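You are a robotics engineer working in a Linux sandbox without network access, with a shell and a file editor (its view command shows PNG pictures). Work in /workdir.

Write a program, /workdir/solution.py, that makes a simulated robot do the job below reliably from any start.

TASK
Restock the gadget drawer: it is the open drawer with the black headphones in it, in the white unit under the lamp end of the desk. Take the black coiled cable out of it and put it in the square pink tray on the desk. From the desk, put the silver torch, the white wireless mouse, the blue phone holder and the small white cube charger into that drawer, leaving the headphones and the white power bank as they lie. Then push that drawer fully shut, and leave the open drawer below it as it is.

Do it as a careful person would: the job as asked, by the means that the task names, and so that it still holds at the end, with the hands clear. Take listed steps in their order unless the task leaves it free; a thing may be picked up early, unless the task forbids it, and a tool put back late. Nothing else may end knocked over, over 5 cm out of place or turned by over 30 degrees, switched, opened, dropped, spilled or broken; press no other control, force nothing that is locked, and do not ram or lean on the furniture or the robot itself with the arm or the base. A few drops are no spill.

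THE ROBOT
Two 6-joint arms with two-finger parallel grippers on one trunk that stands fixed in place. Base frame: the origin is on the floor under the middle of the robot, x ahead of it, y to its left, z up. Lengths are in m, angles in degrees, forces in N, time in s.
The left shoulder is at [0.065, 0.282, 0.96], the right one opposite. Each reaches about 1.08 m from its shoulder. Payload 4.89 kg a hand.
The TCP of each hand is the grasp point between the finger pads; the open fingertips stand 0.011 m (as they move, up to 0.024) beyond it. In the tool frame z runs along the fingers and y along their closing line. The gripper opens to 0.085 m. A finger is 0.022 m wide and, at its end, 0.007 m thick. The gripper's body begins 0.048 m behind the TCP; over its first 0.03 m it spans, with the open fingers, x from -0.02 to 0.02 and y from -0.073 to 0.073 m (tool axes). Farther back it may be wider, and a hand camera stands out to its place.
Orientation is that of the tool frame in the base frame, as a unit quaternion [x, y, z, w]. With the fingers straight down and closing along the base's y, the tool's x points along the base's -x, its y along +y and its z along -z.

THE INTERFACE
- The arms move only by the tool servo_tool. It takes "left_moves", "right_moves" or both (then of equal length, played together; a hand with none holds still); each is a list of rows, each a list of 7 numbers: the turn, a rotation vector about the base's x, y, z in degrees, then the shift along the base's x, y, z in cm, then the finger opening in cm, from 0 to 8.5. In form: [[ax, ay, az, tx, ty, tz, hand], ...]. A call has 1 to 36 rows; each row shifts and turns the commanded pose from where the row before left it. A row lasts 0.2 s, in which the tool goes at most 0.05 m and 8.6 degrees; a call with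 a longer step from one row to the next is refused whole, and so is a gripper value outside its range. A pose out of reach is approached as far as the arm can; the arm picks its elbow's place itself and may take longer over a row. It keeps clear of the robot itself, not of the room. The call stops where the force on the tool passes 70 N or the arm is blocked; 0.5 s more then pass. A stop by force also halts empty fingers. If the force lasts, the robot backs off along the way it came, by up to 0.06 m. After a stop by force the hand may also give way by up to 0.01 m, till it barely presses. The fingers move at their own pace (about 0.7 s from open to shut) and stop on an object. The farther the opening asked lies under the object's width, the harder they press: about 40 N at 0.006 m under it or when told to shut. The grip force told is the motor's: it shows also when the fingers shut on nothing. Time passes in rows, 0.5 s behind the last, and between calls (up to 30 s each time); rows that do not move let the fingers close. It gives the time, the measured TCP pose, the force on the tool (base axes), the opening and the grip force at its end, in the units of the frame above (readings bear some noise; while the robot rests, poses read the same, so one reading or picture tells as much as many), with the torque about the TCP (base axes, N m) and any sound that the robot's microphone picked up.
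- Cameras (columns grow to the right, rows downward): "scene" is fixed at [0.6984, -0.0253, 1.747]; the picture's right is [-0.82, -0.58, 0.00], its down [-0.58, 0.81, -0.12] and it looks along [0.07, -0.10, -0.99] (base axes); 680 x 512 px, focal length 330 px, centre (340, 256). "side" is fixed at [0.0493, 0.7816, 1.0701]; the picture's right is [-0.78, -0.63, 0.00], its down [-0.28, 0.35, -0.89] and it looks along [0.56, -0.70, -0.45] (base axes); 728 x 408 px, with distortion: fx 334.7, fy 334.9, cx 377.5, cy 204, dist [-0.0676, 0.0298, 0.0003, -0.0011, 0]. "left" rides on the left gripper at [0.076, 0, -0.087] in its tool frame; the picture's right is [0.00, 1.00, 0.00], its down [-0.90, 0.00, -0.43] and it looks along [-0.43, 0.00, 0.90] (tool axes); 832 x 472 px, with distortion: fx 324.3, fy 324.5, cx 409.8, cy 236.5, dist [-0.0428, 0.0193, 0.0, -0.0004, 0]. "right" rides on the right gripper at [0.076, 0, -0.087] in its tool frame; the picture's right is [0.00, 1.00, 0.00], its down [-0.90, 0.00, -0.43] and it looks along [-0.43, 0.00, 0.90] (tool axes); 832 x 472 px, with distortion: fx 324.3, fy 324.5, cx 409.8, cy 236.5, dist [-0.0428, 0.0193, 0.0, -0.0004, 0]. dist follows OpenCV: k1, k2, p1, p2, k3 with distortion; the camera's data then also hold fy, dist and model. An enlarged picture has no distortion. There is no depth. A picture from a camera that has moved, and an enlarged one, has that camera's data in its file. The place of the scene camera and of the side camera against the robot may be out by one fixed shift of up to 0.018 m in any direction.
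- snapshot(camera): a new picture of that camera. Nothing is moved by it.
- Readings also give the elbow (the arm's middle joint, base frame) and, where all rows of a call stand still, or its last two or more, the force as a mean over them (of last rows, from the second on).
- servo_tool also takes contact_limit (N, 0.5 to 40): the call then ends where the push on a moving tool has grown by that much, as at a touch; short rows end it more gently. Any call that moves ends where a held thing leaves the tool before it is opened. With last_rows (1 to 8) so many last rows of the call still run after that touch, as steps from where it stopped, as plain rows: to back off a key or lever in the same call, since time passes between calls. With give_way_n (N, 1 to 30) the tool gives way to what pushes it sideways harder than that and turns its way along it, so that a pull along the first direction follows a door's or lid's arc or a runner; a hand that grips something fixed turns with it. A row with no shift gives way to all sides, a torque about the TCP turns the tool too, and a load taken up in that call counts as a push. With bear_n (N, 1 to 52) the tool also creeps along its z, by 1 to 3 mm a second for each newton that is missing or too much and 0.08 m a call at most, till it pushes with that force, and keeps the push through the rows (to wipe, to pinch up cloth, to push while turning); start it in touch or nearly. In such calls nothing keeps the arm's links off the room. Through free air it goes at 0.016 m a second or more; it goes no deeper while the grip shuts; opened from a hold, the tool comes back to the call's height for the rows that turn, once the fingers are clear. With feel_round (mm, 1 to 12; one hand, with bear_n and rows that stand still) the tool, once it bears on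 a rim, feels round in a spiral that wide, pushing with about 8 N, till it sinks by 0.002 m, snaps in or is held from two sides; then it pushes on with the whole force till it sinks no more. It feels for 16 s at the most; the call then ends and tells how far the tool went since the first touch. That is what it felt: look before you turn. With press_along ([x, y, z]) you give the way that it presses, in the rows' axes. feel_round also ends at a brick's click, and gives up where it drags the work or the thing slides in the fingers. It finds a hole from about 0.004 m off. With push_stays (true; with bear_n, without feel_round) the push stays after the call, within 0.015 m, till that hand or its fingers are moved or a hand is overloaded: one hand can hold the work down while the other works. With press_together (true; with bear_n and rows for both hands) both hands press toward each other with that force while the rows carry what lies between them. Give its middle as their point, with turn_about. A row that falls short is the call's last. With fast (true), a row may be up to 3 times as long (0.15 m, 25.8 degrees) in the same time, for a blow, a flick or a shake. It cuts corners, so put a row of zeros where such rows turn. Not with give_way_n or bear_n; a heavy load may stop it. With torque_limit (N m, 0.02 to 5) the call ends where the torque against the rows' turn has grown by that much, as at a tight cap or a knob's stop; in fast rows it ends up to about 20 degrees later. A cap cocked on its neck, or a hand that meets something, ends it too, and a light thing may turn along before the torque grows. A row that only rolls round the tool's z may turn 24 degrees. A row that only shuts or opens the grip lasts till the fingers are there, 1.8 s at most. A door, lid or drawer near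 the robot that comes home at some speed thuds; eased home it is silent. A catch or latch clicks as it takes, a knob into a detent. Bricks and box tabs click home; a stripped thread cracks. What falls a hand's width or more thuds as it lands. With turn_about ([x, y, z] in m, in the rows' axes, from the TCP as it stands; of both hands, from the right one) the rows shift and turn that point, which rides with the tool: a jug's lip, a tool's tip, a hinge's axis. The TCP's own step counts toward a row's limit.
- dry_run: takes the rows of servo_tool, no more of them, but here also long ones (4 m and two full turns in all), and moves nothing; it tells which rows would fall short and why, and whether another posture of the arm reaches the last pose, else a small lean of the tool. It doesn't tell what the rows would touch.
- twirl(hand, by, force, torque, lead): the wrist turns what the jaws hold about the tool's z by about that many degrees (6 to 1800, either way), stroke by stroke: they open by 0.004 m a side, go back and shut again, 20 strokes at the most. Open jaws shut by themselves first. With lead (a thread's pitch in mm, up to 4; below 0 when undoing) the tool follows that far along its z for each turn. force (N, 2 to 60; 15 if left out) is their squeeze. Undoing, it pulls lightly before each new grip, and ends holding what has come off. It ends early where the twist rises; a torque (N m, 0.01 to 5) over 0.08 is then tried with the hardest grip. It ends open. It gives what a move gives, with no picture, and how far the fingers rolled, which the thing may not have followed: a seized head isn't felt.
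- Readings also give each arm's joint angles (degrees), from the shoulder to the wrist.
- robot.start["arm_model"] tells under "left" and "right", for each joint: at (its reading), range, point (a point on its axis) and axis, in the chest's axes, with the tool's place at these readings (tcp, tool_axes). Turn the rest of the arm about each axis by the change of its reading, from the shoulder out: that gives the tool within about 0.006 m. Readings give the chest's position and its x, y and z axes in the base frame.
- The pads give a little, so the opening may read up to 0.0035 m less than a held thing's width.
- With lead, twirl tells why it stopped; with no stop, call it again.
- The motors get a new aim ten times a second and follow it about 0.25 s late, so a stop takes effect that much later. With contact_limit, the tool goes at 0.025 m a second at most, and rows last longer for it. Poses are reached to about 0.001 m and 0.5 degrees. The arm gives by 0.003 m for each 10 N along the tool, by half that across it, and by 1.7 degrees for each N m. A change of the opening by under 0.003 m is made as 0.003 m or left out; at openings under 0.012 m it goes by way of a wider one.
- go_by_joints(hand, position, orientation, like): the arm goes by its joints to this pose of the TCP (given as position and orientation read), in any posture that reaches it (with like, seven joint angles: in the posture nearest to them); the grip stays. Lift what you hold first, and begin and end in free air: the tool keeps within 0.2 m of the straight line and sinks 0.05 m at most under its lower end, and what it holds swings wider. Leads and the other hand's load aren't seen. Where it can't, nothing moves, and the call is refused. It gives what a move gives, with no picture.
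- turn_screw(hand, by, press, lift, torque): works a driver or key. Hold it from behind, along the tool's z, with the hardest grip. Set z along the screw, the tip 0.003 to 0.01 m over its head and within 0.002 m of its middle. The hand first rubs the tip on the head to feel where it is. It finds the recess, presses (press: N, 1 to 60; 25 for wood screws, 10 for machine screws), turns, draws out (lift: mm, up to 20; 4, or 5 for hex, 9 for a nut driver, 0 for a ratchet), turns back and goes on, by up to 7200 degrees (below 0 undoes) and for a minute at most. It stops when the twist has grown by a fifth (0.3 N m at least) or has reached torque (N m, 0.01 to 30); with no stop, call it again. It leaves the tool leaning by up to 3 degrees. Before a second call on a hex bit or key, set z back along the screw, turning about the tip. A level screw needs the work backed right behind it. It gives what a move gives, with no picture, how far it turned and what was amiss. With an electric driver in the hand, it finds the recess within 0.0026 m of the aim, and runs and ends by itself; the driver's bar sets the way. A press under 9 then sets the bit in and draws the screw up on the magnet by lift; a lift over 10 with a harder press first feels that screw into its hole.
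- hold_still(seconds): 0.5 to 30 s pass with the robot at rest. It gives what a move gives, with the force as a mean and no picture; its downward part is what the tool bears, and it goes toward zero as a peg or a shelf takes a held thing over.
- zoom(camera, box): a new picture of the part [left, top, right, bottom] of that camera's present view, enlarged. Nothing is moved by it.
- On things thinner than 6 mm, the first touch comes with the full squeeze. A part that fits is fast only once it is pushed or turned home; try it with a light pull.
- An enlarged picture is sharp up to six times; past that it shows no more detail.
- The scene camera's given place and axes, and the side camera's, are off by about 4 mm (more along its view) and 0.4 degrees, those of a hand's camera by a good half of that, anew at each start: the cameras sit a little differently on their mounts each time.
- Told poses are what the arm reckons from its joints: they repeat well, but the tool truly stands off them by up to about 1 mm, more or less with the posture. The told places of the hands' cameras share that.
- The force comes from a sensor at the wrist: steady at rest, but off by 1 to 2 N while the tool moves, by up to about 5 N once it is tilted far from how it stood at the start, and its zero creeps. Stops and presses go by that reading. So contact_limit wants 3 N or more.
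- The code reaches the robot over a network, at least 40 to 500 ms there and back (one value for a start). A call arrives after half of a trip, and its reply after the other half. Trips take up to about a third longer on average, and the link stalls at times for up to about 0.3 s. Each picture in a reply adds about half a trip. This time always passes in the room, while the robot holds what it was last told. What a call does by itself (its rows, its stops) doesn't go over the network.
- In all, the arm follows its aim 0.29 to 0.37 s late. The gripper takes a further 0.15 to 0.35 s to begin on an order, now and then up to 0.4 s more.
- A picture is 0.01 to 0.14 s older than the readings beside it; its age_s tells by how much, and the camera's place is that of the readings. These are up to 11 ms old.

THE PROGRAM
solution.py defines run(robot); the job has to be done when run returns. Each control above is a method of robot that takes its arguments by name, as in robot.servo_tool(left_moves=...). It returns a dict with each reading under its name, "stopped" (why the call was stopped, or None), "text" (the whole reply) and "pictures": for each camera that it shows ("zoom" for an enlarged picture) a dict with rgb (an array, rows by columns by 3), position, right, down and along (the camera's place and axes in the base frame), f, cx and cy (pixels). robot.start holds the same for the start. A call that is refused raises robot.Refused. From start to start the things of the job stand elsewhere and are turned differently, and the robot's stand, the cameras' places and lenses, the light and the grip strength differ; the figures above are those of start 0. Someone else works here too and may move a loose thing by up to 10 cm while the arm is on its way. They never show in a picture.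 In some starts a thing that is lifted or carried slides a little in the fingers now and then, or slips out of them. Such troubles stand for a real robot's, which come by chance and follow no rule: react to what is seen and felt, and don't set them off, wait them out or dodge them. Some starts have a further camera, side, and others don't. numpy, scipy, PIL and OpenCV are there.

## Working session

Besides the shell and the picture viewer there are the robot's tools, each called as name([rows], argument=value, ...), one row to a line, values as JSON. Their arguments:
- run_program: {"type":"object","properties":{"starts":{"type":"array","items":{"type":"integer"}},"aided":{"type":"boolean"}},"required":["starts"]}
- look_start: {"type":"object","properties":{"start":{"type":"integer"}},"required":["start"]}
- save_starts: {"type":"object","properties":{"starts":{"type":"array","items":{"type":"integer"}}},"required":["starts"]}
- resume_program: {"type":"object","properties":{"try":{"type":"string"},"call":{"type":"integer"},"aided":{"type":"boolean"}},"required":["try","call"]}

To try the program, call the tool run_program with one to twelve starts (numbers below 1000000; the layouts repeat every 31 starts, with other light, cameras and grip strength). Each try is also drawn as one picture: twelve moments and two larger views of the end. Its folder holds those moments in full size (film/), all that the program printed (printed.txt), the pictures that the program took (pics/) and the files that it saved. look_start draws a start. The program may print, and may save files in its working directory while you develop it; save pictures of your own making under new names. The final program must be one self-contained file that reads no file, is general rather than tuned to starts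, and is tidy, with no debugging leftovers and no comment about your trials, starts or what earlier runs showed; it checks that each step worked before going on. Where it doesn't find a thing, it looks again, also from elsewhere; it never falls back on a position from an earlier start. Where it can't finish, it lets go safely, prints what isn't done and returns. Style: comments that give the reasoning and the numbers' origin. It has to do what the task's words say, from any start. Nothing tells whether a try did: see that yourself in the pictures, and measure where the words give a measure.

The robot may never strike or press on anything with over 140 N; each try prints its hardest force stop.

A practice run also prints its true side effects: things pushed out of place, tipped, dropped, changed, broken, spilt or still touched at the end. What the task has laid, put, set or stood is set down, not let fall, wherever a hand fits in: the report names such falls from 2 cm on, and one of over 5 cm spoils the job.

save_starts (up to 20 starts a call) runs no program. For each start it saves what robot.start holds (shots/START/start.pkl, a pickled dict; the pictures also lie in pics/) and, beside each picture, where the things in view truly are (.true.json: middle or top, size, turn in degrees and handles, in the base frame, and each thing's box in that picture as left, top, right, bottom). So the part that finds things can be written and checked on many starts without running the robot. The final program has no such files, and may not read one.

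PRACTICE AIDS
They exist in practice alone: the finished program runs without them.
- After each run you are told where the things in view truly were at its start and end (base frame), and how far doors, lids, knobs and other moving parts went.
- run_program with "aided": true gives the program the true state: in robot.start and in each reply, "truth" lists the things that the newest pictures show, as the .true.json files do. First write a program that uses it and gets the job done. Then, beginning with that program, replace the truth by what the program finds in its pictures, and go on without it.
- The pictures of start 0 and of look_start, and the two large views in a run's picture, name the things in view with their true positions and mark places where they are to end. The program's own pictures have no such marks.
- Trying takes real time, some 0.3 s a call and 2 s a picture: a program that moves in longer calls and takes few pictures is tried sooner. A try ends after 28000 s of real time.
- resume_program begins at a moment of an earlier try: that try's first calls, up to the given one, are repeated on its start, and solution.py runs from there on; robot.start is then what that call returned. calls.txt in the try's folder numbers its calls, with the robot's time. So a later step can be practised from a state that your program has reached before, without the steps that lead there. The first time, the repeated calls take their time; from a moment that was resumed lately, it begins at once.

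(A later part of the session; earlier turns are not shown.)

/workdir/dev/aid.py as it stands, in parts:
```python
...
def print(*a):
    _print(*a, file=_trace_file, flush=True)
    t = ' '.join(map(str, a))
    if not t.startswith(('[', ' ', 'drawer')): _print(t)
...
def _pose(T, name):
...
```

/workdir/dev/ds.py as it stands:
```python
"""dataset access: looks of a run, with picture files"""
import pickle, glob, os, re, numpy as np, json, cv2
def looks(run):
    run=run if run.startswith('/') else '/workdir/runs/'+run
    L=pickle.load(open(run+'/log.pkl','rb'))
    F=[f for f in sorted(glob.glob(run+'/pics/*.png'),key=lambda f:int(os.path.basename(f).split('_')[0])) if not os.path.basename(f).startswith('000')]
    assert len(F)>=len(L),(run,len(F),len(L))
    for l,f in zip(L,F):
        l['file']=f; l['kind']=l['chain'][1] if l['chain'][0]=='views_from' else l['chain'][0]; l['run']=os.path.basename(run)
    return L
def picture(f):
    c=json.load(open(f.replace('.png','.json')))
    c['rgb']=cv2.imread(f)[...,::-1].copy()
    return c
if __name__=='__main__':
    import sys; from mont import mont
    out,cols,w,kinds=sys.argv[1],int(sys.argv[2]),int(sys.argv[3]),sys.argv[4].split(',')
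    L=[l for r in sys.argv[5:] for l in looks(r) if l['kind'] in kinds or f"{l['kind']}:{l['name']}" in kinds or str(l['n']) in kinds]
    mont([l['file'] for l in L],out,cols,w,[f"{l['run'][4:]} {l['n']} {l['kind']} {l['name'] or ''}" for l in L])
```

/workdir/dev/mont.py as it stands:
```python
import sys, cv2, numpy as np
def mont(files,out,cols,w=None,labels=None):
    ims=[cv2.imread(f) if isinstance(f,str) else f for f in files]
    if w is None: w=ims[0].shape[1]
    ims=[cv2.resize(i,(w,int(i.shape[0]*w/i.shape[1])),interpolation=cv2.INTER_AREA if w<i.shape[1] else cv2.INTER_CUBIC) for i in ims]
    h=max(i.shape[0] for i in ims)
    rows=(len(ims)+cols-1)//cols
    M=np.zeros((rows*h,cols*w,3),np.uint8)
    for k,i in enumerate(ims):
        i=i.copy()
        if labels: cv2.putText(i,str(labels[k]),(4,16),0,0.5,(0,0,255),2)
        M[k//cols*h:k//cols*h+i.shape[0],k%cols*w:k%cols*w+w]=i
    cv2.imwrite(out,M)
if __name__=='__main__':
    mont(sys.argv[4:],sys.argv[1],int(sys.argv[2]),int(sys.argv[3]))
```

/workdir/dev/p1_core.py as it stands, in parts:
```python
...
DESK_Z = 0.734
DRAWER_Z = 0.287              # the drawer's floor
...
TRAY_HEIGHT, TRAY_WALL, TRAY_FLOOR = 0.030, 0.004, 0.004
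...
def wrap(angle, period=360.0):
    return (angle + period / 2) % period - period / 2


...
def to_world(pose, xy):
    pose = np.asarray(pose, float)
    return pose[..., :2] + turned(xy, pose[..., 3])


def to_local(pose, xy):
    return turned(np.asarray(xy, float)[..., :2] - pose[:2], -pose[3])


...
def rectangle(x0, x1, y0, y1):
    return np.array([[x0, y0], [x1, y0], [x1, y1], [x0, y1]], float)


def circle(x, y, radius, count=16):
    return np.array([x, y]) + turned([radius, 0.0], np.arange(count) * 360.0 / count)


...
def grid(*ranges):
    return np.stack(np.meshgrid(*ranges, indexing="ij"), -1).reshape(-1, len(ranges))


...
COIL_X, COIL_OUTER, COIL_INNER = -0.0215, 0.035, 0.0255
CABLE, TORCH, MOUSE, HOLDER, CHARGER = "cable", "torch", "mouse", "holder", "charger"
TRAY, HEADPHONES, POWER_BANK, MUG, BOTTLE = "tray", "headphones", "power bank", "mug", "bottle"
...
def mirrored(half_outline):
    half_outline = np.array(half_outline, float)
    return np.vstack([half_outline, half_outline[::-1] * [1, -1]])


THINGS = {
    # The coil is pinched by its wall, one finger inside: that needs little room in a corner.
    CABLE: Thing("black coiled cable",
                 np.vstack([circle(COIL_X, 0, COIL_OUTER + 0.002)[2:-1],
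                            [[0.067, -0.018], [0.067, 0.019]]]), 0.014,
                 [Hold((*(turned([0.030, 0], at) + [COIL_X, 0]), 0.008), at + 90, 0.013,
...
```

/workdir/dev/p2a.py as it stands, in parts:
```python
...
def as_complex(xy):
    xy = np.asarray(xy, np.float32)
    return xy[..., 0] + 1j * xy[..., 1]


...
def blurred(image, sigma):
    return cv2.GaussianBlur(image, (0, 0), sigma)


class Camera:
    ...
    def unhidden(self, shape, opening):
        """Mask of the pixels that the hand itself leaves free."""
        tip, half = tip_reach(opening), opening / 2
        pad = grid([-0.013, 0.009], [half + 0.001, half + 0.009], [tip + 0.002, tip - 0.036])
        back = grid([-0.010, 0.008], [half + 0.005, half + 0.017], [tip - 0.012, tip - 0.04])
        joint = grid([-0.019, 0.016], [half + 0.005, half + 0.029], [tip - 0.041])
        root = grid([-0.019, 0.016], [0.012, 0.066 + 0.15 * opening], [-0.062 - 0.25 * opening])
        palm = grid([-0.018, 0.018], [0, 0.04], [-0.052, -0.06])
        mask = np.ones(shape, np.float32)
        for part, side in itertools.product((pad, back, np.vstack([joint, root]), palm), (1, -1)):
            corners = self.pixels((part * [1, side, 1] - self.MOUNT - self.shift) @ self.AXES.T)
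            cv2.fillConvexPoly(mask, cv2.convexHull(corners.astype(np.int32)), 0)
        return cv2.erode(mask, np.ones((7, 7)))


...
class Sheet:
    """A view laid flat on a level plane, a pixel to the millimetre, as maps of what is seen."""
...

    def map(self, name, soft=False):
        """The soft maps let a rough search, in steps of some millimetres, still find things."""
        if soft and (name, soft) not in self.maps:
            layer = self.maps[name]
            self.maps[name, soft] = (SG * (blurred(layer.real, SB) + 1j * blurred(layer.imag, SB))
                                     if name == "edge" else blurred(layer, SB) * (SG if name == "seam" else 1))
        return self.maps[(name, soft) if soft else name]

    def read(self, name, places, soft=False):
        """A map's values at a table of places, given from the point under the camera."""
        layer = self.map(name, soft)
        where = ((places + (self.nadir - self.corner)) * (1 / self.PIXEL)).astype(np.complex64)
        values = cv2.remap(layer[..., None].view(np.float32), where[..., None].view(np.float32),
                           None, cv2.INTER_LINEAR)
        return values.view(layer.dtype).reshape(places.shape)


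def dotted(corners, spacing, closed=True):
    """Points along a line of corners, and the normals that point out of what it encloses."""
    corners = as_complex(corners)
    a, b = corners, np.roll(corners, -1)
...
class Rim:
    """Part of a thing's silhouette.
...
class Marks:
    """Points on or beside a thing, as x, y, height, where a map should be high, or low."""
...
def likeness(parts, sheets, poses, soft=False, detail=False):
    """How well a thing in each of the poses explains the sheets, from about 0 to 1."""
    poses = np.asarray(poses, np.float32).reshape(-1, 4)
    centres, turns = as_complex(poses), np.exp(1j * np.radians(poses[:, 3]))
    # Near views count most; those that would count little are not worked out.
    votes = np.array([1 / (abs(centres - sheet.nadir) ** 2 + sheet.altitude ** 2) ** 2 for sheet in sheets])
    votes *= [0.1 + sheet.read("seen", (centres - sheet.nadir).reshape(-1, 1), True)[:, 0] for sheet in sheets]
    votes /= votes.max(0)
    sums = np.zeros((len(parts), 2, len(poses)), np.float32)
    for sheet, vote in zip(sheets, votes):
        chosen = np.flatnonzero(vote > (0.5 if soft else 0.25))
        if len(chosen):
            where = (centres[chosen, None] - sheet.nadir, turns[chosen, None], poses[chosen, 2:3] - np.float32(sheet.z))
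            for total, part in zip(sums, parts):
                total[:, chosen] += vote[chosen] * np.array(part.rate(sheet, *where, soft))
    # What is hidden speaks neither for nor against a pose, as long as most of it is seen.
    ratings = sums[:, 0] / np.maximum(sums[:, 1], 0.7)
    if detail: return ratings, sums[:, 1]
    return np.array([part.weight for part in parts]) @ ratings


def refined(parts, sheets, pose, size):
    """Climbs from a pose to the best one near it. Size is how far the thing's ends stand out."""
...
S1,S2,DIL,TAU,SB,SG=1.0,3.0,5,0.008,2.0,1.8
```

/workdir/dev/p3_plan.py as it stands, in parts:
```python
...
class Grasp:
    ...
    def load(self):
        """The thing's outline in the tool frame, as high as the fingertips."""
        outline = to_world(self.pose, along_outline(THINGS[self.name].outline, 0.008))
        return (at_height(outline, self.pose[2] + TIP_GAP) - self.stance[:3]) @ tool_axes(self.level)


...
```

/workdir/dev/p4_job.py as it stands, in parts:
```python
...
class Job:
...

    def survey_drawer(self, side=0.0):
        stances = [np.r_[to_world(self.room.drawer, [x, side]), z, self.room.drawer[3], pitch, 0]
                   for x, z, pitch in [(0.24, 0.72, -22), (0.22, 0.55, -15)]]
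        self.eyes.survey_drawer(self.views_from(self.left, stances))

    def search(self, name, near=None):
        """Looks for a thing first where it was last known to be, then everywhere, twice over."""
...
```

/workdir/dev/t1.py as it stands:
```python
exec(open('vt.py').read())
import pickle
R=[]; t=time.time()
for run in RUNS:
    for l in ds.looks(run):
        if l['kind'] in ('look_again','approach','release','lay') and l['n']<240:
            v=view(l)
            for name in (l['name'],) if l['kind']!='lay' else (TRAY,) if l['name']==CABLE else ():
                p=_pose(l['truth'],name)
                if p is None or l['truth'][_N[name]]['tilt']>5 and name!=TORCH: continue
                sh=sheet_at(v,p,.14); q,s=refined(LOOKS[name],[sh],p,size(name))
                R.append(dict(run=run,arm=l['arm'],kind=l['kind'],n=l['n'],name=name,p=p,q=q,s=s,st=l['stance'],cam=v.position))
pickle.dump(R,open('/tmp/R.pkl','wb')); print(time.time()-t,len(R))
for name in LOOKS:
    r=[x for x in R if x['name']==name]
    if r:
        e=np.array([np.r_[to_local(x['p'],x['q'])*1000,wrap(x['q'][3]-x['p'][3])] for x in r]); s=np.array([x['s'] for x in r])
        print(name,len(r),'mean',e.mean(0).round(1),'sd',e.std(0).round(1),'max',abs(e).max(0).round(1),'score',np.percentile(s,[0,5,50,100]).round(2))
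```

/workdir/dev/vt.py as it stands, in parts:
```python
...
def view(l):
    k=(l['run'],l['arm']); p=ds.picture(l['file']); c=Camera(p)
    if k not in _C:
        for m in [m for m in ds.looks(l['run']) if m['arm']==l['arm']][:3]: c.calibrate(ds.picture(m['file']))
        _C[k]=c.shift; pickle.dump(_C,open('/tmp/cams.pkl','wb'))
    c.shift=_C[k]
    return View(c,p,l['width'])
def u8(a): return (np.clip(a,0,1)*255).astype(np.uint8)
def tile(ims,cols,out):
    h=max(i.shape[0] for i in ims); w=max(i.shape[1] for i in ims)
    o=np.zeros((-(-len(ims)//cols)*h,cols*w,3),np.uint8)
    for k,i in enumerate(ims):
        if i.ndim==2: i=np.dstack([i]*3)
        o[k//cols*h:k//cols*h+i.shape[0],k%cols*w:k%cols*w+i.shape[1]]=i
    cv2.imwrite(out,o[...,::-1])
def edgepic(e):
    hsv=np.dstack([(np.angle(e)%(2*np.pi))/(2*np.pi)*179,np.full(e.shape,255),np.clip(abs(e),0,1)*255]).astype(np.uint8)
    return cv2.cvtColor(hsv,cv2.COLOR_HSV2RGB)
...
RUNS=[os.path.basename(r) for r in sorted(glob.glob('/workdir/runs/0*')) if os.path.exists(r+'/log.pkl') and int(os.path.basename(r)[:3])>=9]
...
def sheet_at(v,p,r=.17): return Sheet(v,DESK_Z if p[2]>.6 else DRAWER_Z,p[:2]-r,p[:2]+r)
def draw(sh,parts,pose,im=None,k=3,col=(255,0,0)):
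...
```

View /workdir/v/a.png

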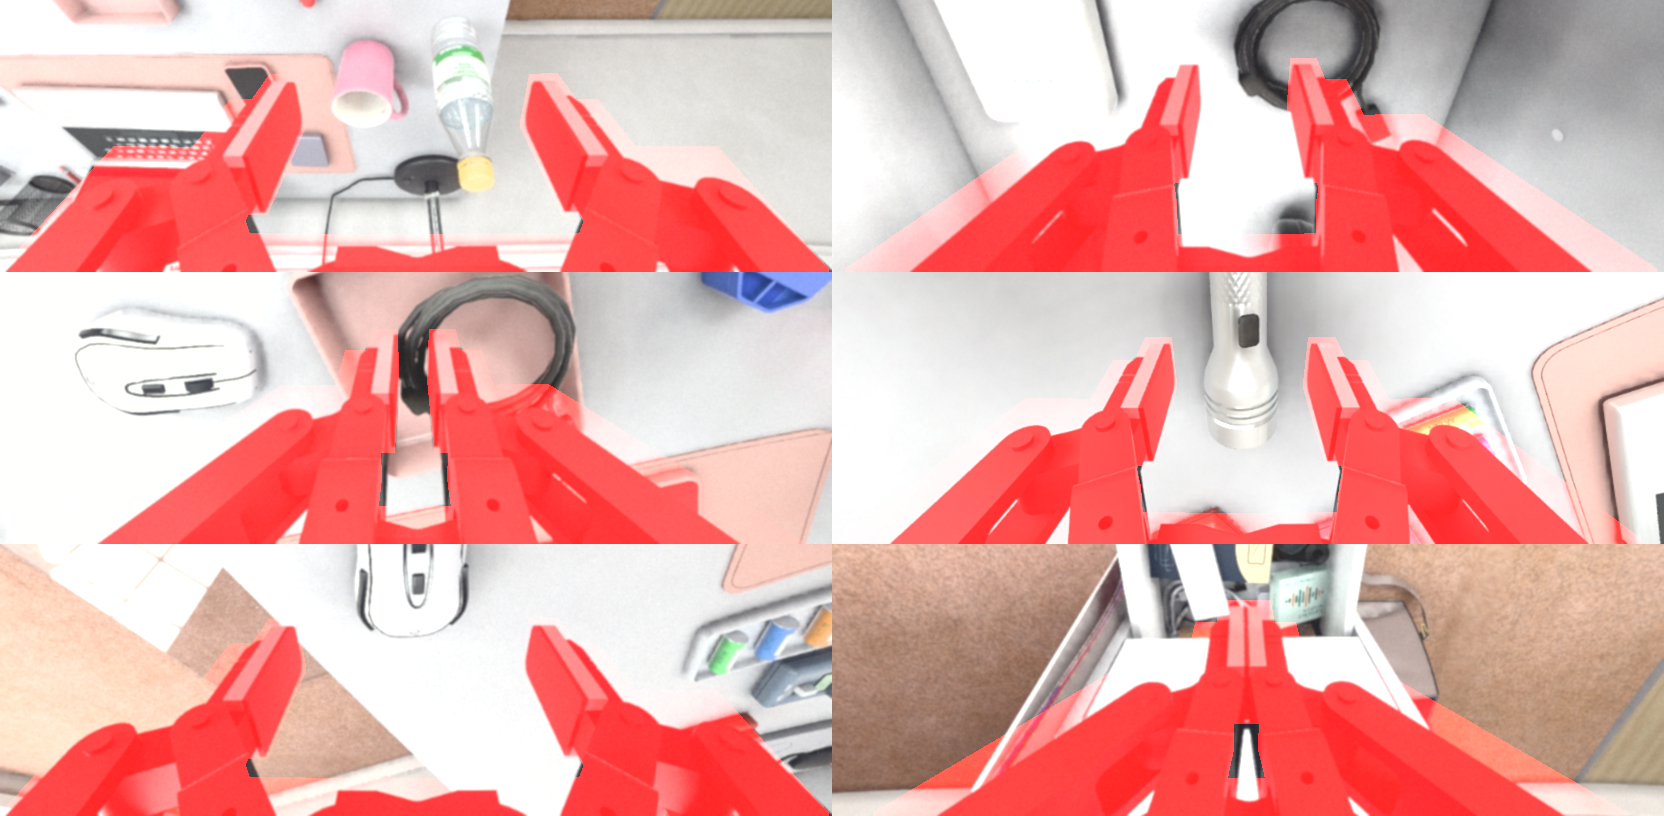

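```bash
cd /workdir/dev; sed -i 's/joint = grid(\[-0.019, 0.016\], \[half + 0.005, half + 0.029\], \[tip - 0.041\])/joint = grid([-0.019, 0.016], [half + 0.002, half + 0.028], [tip - 0.044])/; s/root = grid(\[-0.019, 0.016\], \[0.012,/root = grid([-0.019, 0.016], [0.008,/' p2a.py; python3 - <<'E'
exec(open('vt.py').read())
U,V=np.meshgrid(np.arange(-.06,.06,.0005),np.arange(.04,-.04,-.0005)); zs=np.arange(0.004,.04,.002)
acc=np.zeros((len(zs),)+U.shape); n=0
for run in RUNS:
    for l in ds.looks(run):
        if l['kind'] in ('look_again','approach','release') and l['name']==MOUSE or l['kind'] in ('release','lay') and l['name'] in(HOLDER,CHARGER) or l['kind']=='survey_desk' and l['n']<30:
            p=_pose(l['truth'],MOUSE)
            if p is None: continue
            v=view(l)
            if np.linalg.norm(v.position[:2]-p[:2])>.22: continue
            sh=sheet_at(v,p,.12)
            for k,z in enumerate(zs):
                pl=(as_complex(to_world(p,np.dstack([U,V])))-sh.nadir)*sh.altitude/(sh.altitude-z)
                acc[k]+=sh.read('seam',pl)
            n+=1
acc/=n; acc=(acc+acc[:,::-1])/2; print(n)
best=acc.argmax(0); top=acc.max(0)
hsv=np.dstack([best/len(zs)*150,np.full(top.shape,255),u8(top/.6)]).astype(np.uint8); k=7
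im=cv2.resize(cv2.cvtColor(hsv,cv2.COLOR_HSV2RGB),None,fx=k,fy=k,interpolation=cv2.INTER_NEAREST)
from scipy.ndimage import maximum_filter
for x in np.arange(-.048,.056,.006):
    j=int(round((x+.06)/.0005)); sl=acc[:,:81,j-1:j+2].mean(2); pk=(sl==maximum_filter(sl,(9,9)))&(sl>.25)
    print('%.3f'%x,[(round(float(V[i,0]),4),round(float(zs[a]),3),round(float(sl[a,i]),2)) for a,i in zip(*np.nonzero(pk))])
sl=acc[:,79:82].mean(1); pk=(sl==maximum_filter(sl,(9,9)))&(sl>.2); print([(round(float(U[0,i]),4),round(float(zs[a]),3),round(float(sl[a,i]),2)) for a,i in zip(*np.nonzero(pk))])
tile([im],1,'../v/a.png')
E
```

```text
272
-0.048 [(0.0185, 0.006, 0.38)]
-0.042 [(0.025, 0.008, 0.46), (0.008, 0.022, 0.46)]
-0.036 [(0.0285, 0.008, 0.48), (0.0245, 0.02, 0.55), (0.0155, 0.024, 0.45)]
-0.030 [(0.031, 0.008, 0.48), (0.0265, 0.02, 0.82), (0.02, 0.026, 0.54)]
-0.024 [(0.028, 0.022, 0.86), (0.023, 0.028, 0.59)]
-0.018 [(0.0285, 0.024, 0.88)]
-0.012 [(0.028, 0.024, 0.89)]
-0.006 [(0.027, 0.024, 0.9), (0.0005, 0.034, 0.66), (-0.0, 0.034, 0.66)]
-0.000 [(0.026, 0.024, 0.91), (0.0045, 0.034, 0.72)]
0.006 [(0.0305, 0.006, 0.49), (0.026, 0.022, 0.9), (0.0005, 0.034, 0.97), (-0.0, 0.034, 0.97)]
0.012 [(0.03, 0.006, 0.46), (0.0225, 0.024, 0.5), (0.006, 0.03, 0.67), (0.0005, 0.032, 0.84), (-0.0, 0.032, 0.84)]
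0.018 [(0.03, 0.004, 0.39), (0.0015, 0.018, 0.6), (0.022, 0.024, 0.49), (0.0065, 0.03, 0.71), (0.0015, 0.038, 0.51)]
0.024 [(0.03, 0.006, 0.33), (0.0005, 0.014, 0.52), (-0.0, 0.014, 0.52), (0.0225, 0.022, 0.48), (0.006, 0.028, 0.65), (0.0005, 0.03, 0.94), (-0.0, 0.03, 0.94)]
0.030 [(0.03, 0.006, 0.29), (0.0225, 0.02, 0.48), (0.0005, 0.026, 0.97), (-0.0, 0.026, 0.97)]
0.036 [(0.022, 0.018, 0.45), (0.0055, 0.022, 0.66), (0.0005, 0.022, 0.81), (-0.0, 0.022, 0.81)]
0.042 [(0.0245, 0.004, 0.29), (0.0065, 0.008, 0.36), (0.022, 0.014, 0.29), (0.0005, 0.02, 0.61), (-0.0, 0.02, 0.61)]
0.048 [(0.0235, 0.004, 0.28), (0.0065, 0.004, 0.32), (0.0005, 0.016, 0.55), (-0.0, 0.016, 0.55)]
0.054 [(0.006, 0.004, 0.32), (0.0005, 0.01, 0.44), (-0.0, 0.01, 0.44)]
[(-0.053, 0.004, 0.32), (0.019, 0.018, 0.61), (-0.043, 0.022, 0.51), (0.0275, 0.028, 0.97), (0.0095, 0.032, 0.96), (-0.0055, 0.034, 0.71), (0.0055, 0.034, 0.96)]
```

View /workdir/v/a.png

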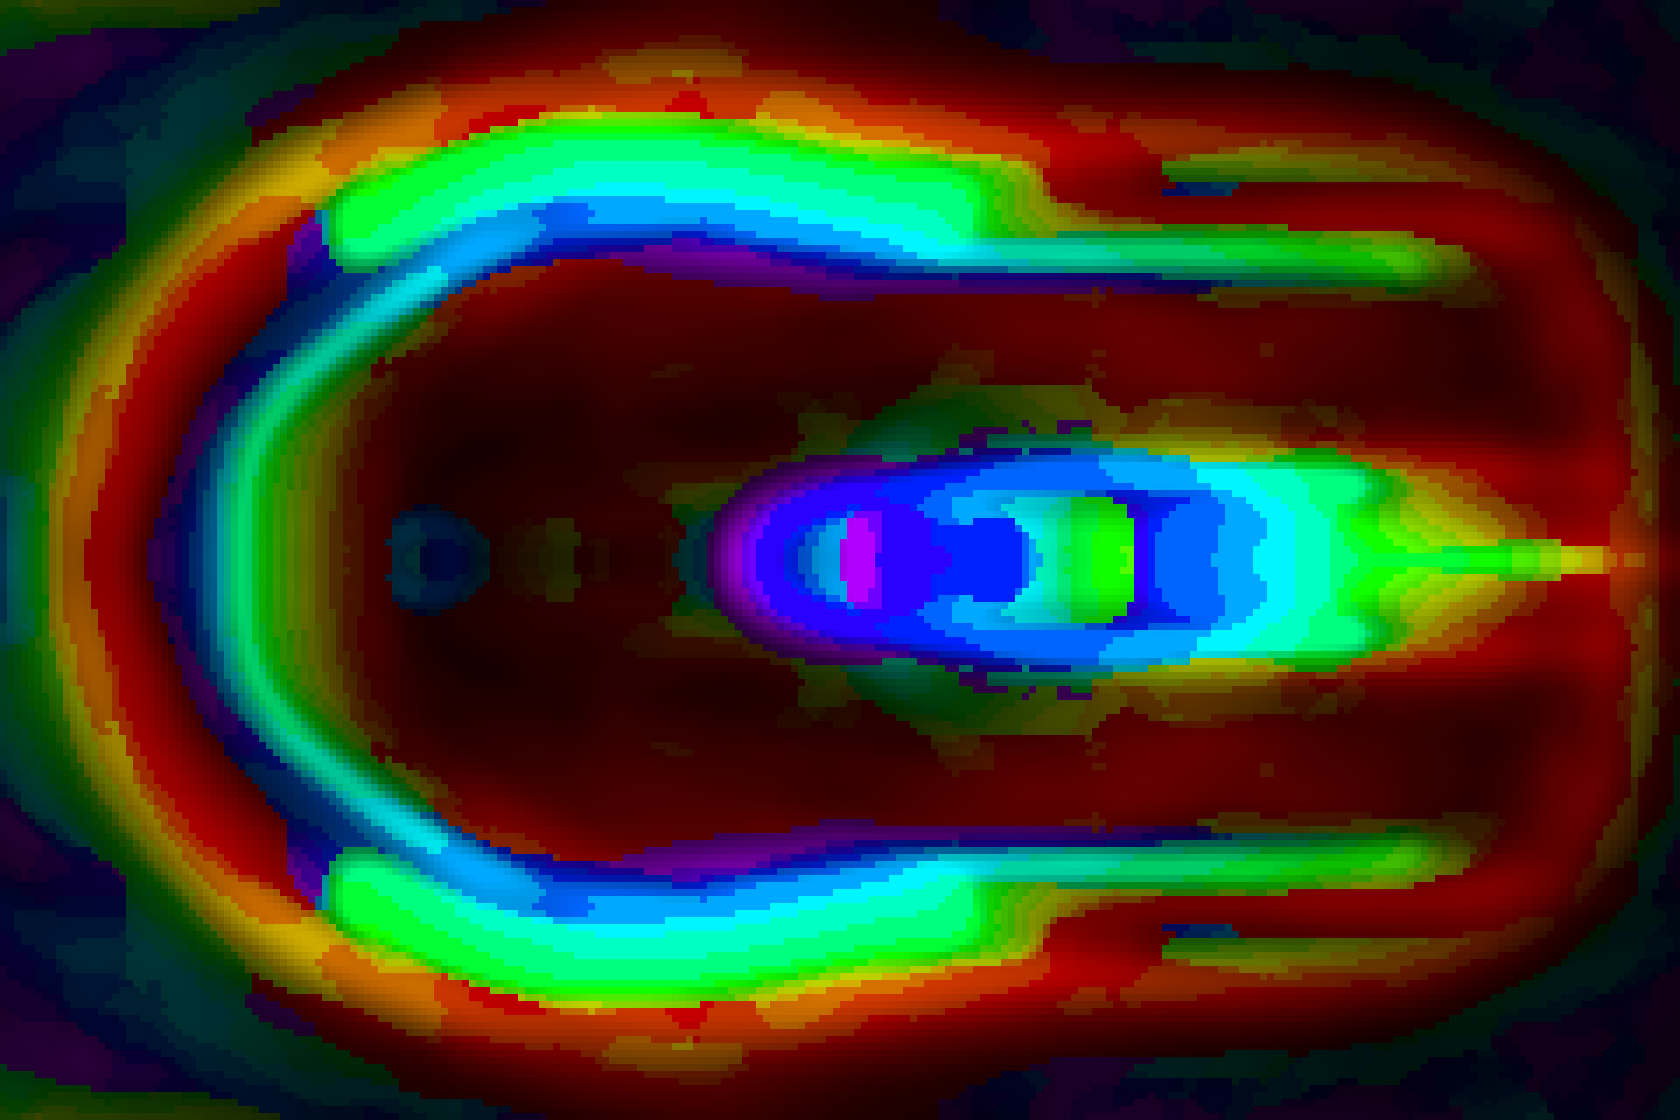

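```bash
cd /workdir/dev; cat > p2b.py <<'E'


def line(corners, spacing=0.004):
    """Points along a line of (x, y, height) corners."""
    corners = np.array(corners, float)
    length = np.r_[0, np.cumsum(np.linalg.norm(np.diff(corners, axis=0), axis=1))]
    at = np.linspace(0, length[-1], 2 + int(length[-1] / spacing))
    return np.stack([np.interp(at, length, column) for column in corners.T], -1)


def both_sides(points):
    return np.vstack([points, np.array(points) * [1, -1, 1]])


def upright(low, high):
    return [(0, low), (0, high)]


def round_bar(radius, axis):
    return [(radius * (1 - np.cos(a)), axis + radius * np.sin(a)) for a in np.radians([-35, 0, 35])]


@dataclass
class Looks:
    """How a thing appears. The hint (map, side of a square, least mean) limits the search."""
    parts: list
    hint: tuple
    least: float              # likeness from which it counts as seen
    period: float = 360.0     # it looks the same after this turn


MOUSE_BASE = mirrored([[-0.053, 0.006], [-0.048, 0.018], [-0.042, 0.024], [-0.030, 0.030], [-0.015, 0.032],
                       [0.006, 0.030], [0.030, 0.029], [0.042, 0.026], [0.050, 0.019], [0.053, 0.008]])
LOOKS = {
    CABLE: Looks([
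        Rim(circle(COIL_X, 0, COIL_OUTER, 32), upright(0.003, 0.011), 0.35, "dark", 0.007),
        Rim(circle(COIL_X, 0, COIL_INNER, 32), upright(0.003, 0.011), 0.3, "dark", 0.007, hole=True),
        Rim(rectangle(0.031, 0.055, 0.0055, 0.0175), upright(0.002, 0.008), 0.2, "dark", 0.006),
        Rim(rectangle(0.031, 0.055, -0.0165, -0.0085), upright(0.002, 0.007), 0.15, "dark", 0.006)],
        ("dark", 0.04, 0.06), 0.25),
    TORCH: Looks([
        Rim(mirrored([[0.046, 0.021], [0.022, 0.015], [-0.083, 0.015]]), round_bar(0.015, 0.022), 0.7,
            spacing=0.005, closed=False),
        Rim(mirrored([[0.046, 0.022], [0.083, 0.022]]), round_bar(0.020, 0.022), 0.3, spacing=0.005, closed=False),
        Marks(line([(-0.075, 0, 0.037), (0.075, 0, 0.04)], 0.015), "tint", -0.6)],
        ("busy", 0.04, 0.15), 0.25),
    MOUSE: Looks([
        Rim(MOUSE_BASE, [(0, 0.004), (0, 0.010), (0.006, 0.022)], 0.2, spacing=0.007),
        Marks(both_sides(np.vstack([
            line([(-0.034, 0.0255, 0.020), (-0.018, 0.0285, 0.023), (0.007, 0.026, 0.022)], 0.008),
            line([(-0.043, 0.003, 0.022), (-0.041, 0.010, 0.022), (-0.030, 0.020, 0.026)], 0.008),
            line([(0.013, 0.0225, 0.024), (0.036, 0.022, 0.018)], 0.008)])), "seam", 0.5),
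        Marks(both_sides(line([(-0.005, 0.001, 0.034), (0.0, 0.0045, 0.034), (0.018, 0.0065, 0.030),
                               (0.036, 0.0055, 0.022)], 0.008)), "seam", 0.2),
        Marks([(0.004, 0, 0.034), (0.010, 0, 0.032), (0.023, 0, 0.030), (0.032, 0, 0.026),
               (0.040, 0, 0.021), (0.048, 0, 0.016)], "seam", 0.2),
        Marks(both_sides(line([(-0.034, 0.005, 0.030), (-0.018, 0.010, 0.034), (0.0, 0.014, 0.031),
                               (0.040, 0.014, 0.019)], 0.01)), "seam", -0.6),
        Marks(grid([-0.03, 0, 0.03], [-0.014, 0.014], [0.028]), "tint", -0.6)],
        ("seam", 0.04, 0.08), 0.3),
    HOLDER: Looks([Rim(THINGS[HOLDER].outline, upright(0, 0.023), 1.0, "blue")], ("blue", 0.02, 0.4), 0.3, 180),
    CHARGER: Looks([
        Rim(rectangle(-0.0075, 0.0225, -0.014, 0.014), upright(0.002, 0.024), 0.85, spacing=0.003),
        Rim([(-0.021, -0.007), (-0.009, -0.007)], [(0, 0.014)], 0.075, spacing=0.002, closed=False),
        Rim([(-0.021, 0.007), (-0.009, 0.007)], [(0, 0.014)], 0.075, spacing=0.002, closed=False),
        Marks(grid([0.0, 0.015], [-0.007, 0.007], [0.026]), "tint", -0.6),
        Marks(grid([0.0, 0.015], [-0.007, 0.007], [0.026]), "dark", -0.6),
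        Marks(grid([0.0, 0.015], [-0.007, 0.007], [0.026]), "seam", -0.3)],
        ("busy", 0.05, 0.08), 0.25),
    TRAY: Looks([Rim(THINGS[TRAY].outline, [(0.004, 0), (0, TRAY_HEIGHT)], 1.0, "pink", 0.008)],
                ("pink", 0.11, 0.5), 0.3, 180),
    POWER_BANK: Looks([Rim(THINGS[POWER_BANK].outline, upright(0.003, 0.013), 1.0, spacing=0.007),
                       Marks(grid([-0.05, 0, 0.05], [-0.02, 0.02], [0.016]), "busy", -0.3)],
                      ("busy", 0.09, 0.04), 0.2, 180),
}


def size_of(name):
    return np.linalg.norm(THINGS[name].outline, axis=1).max()


def candidates(name, sheets, places, z, most=6):
    """The best few distinct fits of a thing among the places, as (pose, likeness), best first."""
    looks, size = LOOKS[name], size_of(name)
    colour, side, least = looks.hint
    votes = np.array([sheet.vote(as_complex(places)) for sheet in sheets])
    hints = np.array([sheet.read((colour, side), (as_complex(places) - sheet.nadir).reshape(-1, 1) * sheet.altitude
                                 / (sheet.altitude - (z - sheet.z) - THINGS[name].height / 2))[:, 0] for sheet in sheets])
    places = places[(votes * hints).sum(0) > least * votes.sum(0)]
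    turns = np.linspace(0, looks.period, int(np.radians(looks.period) * size / 0.009), endpoint=False)
    poses = np.c_[np.repeat(places, len(turns), 0), np.full(len(places) * len(turns), z), np.tile(turns, len(places))]
    if not len(poses):
        return []
    ratings = np.concatenate([likeness(looks.parts, sheets, part, True)
                              for part in np.array_split(poses, 1 + len(poses) // 3000)])
    found = []
    for _ in range(most):
        pose = poses[ratings.argmax()]
        found.append(refined(looks.parts, sheets, pose, size))
        ratings[(np.linalg.norm(poses[:, :2] - pose[:2], axis=1) < 0.01)
                & (abs(wrap(poses[:, 3] - pose[3], looks.period)) < 30)] = -1
    return sorted(found, key=lambda fit: -fit[1])
E
python3 - <<'E'
s=open('p2a.py').read()
a=s.index('    def map(self, name'); b=s.index('    def read(')
s=s[:a]+'''    def map(self, name, soft=False):
        """The soft maps let a rough search, in steps of some millimetres, still find things."""
        key = (name, soft) if soft else name
        if key not in self.maps:
            layer = self.maps[key[0]]
            if not soft:
                self.maps[key] = cv2.blur(layer, (int(name[1] / self.PIXEL),) * 2)
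            elif name == "edge":
                self.maps[key] = SG * (blurred(layer.real, SB) + 1j * blurred(layer.imag, SB))
            else:
                self.maps[key] = blurred(layer, SB) * (1.4 if name == "seam" else 1)
        return self.maps[key]

    def vote(self, places):
        """How much this view counts at some places: near views count most."""
        places = places - self.nadir
        seen = self.read(("seen", 0.04), places.reshape(-1, 1))[:, 0]
        return (0.02 + seen) / (abs(places) ** 2 + self.altitude ** 2) ** 2

'''+s[b:]
a=s.index('    # Near views count most;'); b=s.index('    votes /= votes.max(0)')
s=s[:a]+'    votes = np.array([sheet.vote(centres) for sheet in sheets])\n'+s[b:]
s=s.replace("vote > (0.5 if soft else 0.25)","vote > (0.7 if soft else 0.25)")
open('p2a.py','w').write(s)
E
sed -i 's/refined(LOOKS\[name\]/refined(LOOKS[name].parts/' t1.py
cat > t2.py <<'E'
exec(open('vt.py').read())
R=[]; T=dict.fromkeys(list(LOOKS)+['sheet'],0)
runs=RUNS[int(sys.argv[1])::2]
for run in runs:
    L=ds.looks(run); k=[l['kind'] for l in L].index('survey_drawer'); desk=L[k]['desk']; dr=L[k]['drawer']
    for Ls,z,lo,hi,pl,names in (([l for l in L[:k] if l['kind']=='survey_desk'],DESK_Z,desk[:2]+[-.05,-1.0],desk[:2]+[.45,.25],desk[:2]+grid(np.arange(0,.32,.004),np.arange(-.92,.17,.004)),(TRAY,TORCH,MOUSE,HOLDER,CHARGER,CABLE)),
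                   (L[k:k+2],DRAWER_Z,dr[:2]+[-.05,-.2],dr[:2]+[.5,.2],dr[:2]+grid(np.arange(.025,.36,.004),np.arange(-.13,.13,.004)),(CABLE,POWER_BANK,TORCH,MOUSE,HOLDER,CHARGER))):
        t=time.time(); sh=[Sheet(view(l),z,lo,hi) for l in Ls]; T['sheet']+=time.time()-t
        for name in names:
            p=[q for q in (_pose(l['truth'],name) for l in Ls) if q is not None and abs(q[2]-z)<.02]; p=p[-1] if p else None
            t=time.time(); F=candidates(name,sh,pl,z); T[name]+=time.time()-t
            far=pl if p is None else pl[np.linalg.norm(pl-p[:2],axis=1)>.035]
            W=F if p is None else candidates(name,sh,far,z)
            if p is not None: W=[w for w in W if np.linalg.norm(w[0][:2]-p[:2])>.03]
            R.append(dict(run=run,z=z,name=name,p=p,F=F,W=W,o=desk[:2]-[.74,.25]))
pickle.dump(R,open(f'/tmp/R2_{sys.argv[1]}.pkl','wb')); print({k:round(v/len(runs),2) for k,v in T.items()})
E
cat > t2r.py <<'E'
exec(open('vt.py').read())
R=sum([pickle.load(open(f'/tmp/R2_{i}.pkl','rb')) for i in (0,1)],[])
for z in (DESK_Z,DRAWER_Z):
  for name in LOOKS:
    r=[x for x in R if x['name']==name and x['z']==z]
    if not r: continue
    t=[x for x in r if x['p'] is not None]; w=sorted([(round(float(x['W'][0][1]),2),x['run'][4:],(x['W'][0][0][:2]-x['o']).round(2).tolist()) for x in r if x['W']])[::-1]
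    print(z,name,'FALSE',w[:3])
    if t:
        e=np.array([np.r_[to_local(x['p'],x['F'][0][0])*1000,wrap(x['F'][0][0][3]-x['p'][3],LOOKS[name].period)] if x['F'] else [999]*3 for x in t]); s=np.array([x['F'][0][1] if x['F'] else 0 for x in t]); bad=(abs(e)>[8,8,8]).any(1)
        print('     mean',e[~bad].mean(0).round(1),'sd',e[~bad].std(0).round(1),'score',np.percentile(s,[0,10,50,100]).round(2),'BAD',[(x['run'][4:],ee.round(),round(float(ss),2)) for x,ee,ss,b in zip(t,e,s,bad) if b])
E
export OMP_NUM_THREADS=1 OPENBLAS_NUM_THREADS=1; time (python3 t2.py 0 & python3 t2.py 1; wait); python3 t2r.py
```

```text
{'cable': 0.47, 'torch': 2.67, 'mouse': 0.68, 'holder': 0.08, 'charger': 1.08, 'tray': 0.5, 'power bank': 0.21, 'sheet': 0.66}
{'cable': 0.47, 'torch': 2.65, 'mouse': 0.7, 'holder': 0.07, 'charger': 1.07, 'tray': 0.52, 'power bank': 0.2, 'sheet': 0.68}
0.734 cable FALSE [(0.11, 'start3', [1.07, 0.04]), (0.11, 'start2', [0.81, -0.17]), (0.11, 'start2', [0.81, -0.17])]
0.734 torch FALSE [(0.34, 'start20', [0.75, -0.68]), (0.33, 'start16', [0.75, -0.65]), (0.32, 'start8', [0.75, -0.67])]
     mean [-0.9 -0.6  0.7] sd [3.2 1.4 1.4] score [0.26 0.29 0.31 0.38] BAD [('start11', array([ 195., -207.,  153.]), 0.31), ('start2', array([148., 175.,  68.]), 0.31), ('start7', array([-104.,  320.,  -52.]), 0.31), ('start9', array([ 264.,   19., -152.]), 0.3), ('start15', array([-312., -281., -124.]), 0.31), ('start17', array([ -13., -232.,  120.]), 0.32), ('start20', array([ -58., -214.,  121.]), 0.34), ('start2', array([149., 175.,  68.]), 0.3), ('start10', array([  3., 256., -63.]), 0.28), ('start4', array([-54., 233., 141.]), 0.29), ('start8', array([-35., 173., -62.]), 0.31), ('start16', array([ 159., -388.,  -40.]), 0.33), ('start18', array([-387.,   46.,   22.]), 0.31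), ('start2', array([ 157.,  193., -115.]), 0.31)]
0.734 mouse FALSE [(0.37, 'start15', [0.78, -0.37]), (0.33, 'start17', [0.78, -0.2]), (0.32, 'start7', [0.81, -0.23])]
     mean [ 0.   0.  -0.1] sd [0.8 0.8 0.5] score [0.51 0.52 0.68 0.76] BAD []
0.734 holder FALSE [(0.09, 'start16', [0.76, -0.0]), (0.09, 'start0', [0.83, 0.03]), (0.07, 'start14', [0.84, 0.13])]
     mean [-0.2 -0.1 -0.2] sd [0.8 0.8 0.9] score [0.71 0.74 0.76 0.81] BAD []
0.734 charger FALSE [(0.28, 'start3', [0.82, 0.35]), (0.28, 'start13', [0.88, -0.53]), (0.26, 'start20', [0.87, -0.5])]
     mean [ 0.2 -0.4 -0.1] sd [1.3 0.8 1. ] score [0.27 0.29 0.39 0.53] BAD [('start3', array([242., 410., 137.]), 0.28)]
0.734 tray FALSE [(0.34, 'start2', [0.84, -0.07]), (0.32, 'start2', [0.84, -0.07]), (0.31, 'start8', [0.84, -0.07])]
     mean [-2.  -0.5 -0. ] sd [1.  0.7 0.1] score [0.58 0.62 0.69 0.72] BAD []
0.287 cable FALSE [(0.54, 'start9', [0.51, 0.35]), (0.54, 'start2', [0.56, 0.33]), (0.53, 'start7', [0.48, 0.34])]
     mean [1.7 0.4 0.3] sd [1.  1.1 0.4] score [0.57 0.65 0.74 0.78] BAD [('start1', array([ -1.,  -8., -22.]), 0.57)]
0.287 torch FALSE [(0.34, 'start4', [0.38, 0.2]), (0.34, 'start3', [0.38, 0.2]), (0.32, 'start0', [0.38, 0.2])]
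0.287 mouse FALSE [(0.58, 'start15', [0.48, 0.34]), (0.57, 'start3', [0.53, 0.34]), (0.57, 'start20', [0.54, 0.29])]
0.287 holder FALSE []
0.287 charger FALSE [(0.34, 'start20', [0.42, 0.18]), (0.34, 'start2', [0.42, 0.16]), (0.34, 'start17', [0.52, 0.18])]
0.287 power bank FALSE [(0.4, 'start2', [0.5, 0.17]), (0.39, 'start2', [0.5, 0.17]), (0.39, 'start13', [0.43, 0.17])]
     mean [-0.9  0.   0. ] sd [2.6 1.4 0.2] score [0.44 0.52 0.55 0.58] BAD []
real	2m9.998s
user	4m14.018s
sys	0m1.188s
```

```bash
cd /workdir/dev; cat > show.py <<'E'
exec(open('vt.py').read())
name=sys.argv[1]; kind=sys.argv[2].split(','); ims=[]; r=float(sys.argv[3]); k=int(.3/r+.5)
for run in RUNS[int(sys.argv[4])::int(sys.argv[5])]:
    c=[]
    for l in ds.looks(run):
        p=_pose(l['truth'],name)
        if l['kind'] in kind and p is not None and (l['name'] in(None,name)) and l['n']<200:
            pic=ds.picture(l['file']); c.append((np.linalg.norm(np.array(pic['position'])[:2]-p[:2]),l['n'],l,p))
    _,_,l,p=min(c,key=lambda x:x[:2]); sh=sheet_at(view(l),p,r); q,s=refined(LOOKS[name].parts,[sh],p,size(name))
    a=cv2.resize(u8(sh.rgb*1.2-.5),None,fx=k,fy=k,interpolation=cv2.INTER_CUBIC); b=cv2.resize(edgepic(sh.maps['edge']),None,fx=k,fy=k,interpolation=cv2.INTER_NEAREST)
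    draw(sh,LOOKS[name].parts,q,b,k,(255,255,255)); cv2.putText(a,f"{run[4:]} {l['n']} {s:.2f}",(3,15),0,.5,(255,0,0)); ims+=[a,b]
tile(ims[:12],4 if k*r*2000>400 else 6,'../v/a.png')
E
python3 show.py torch survey_desk .12 0 4
```

```text
(no output)
```

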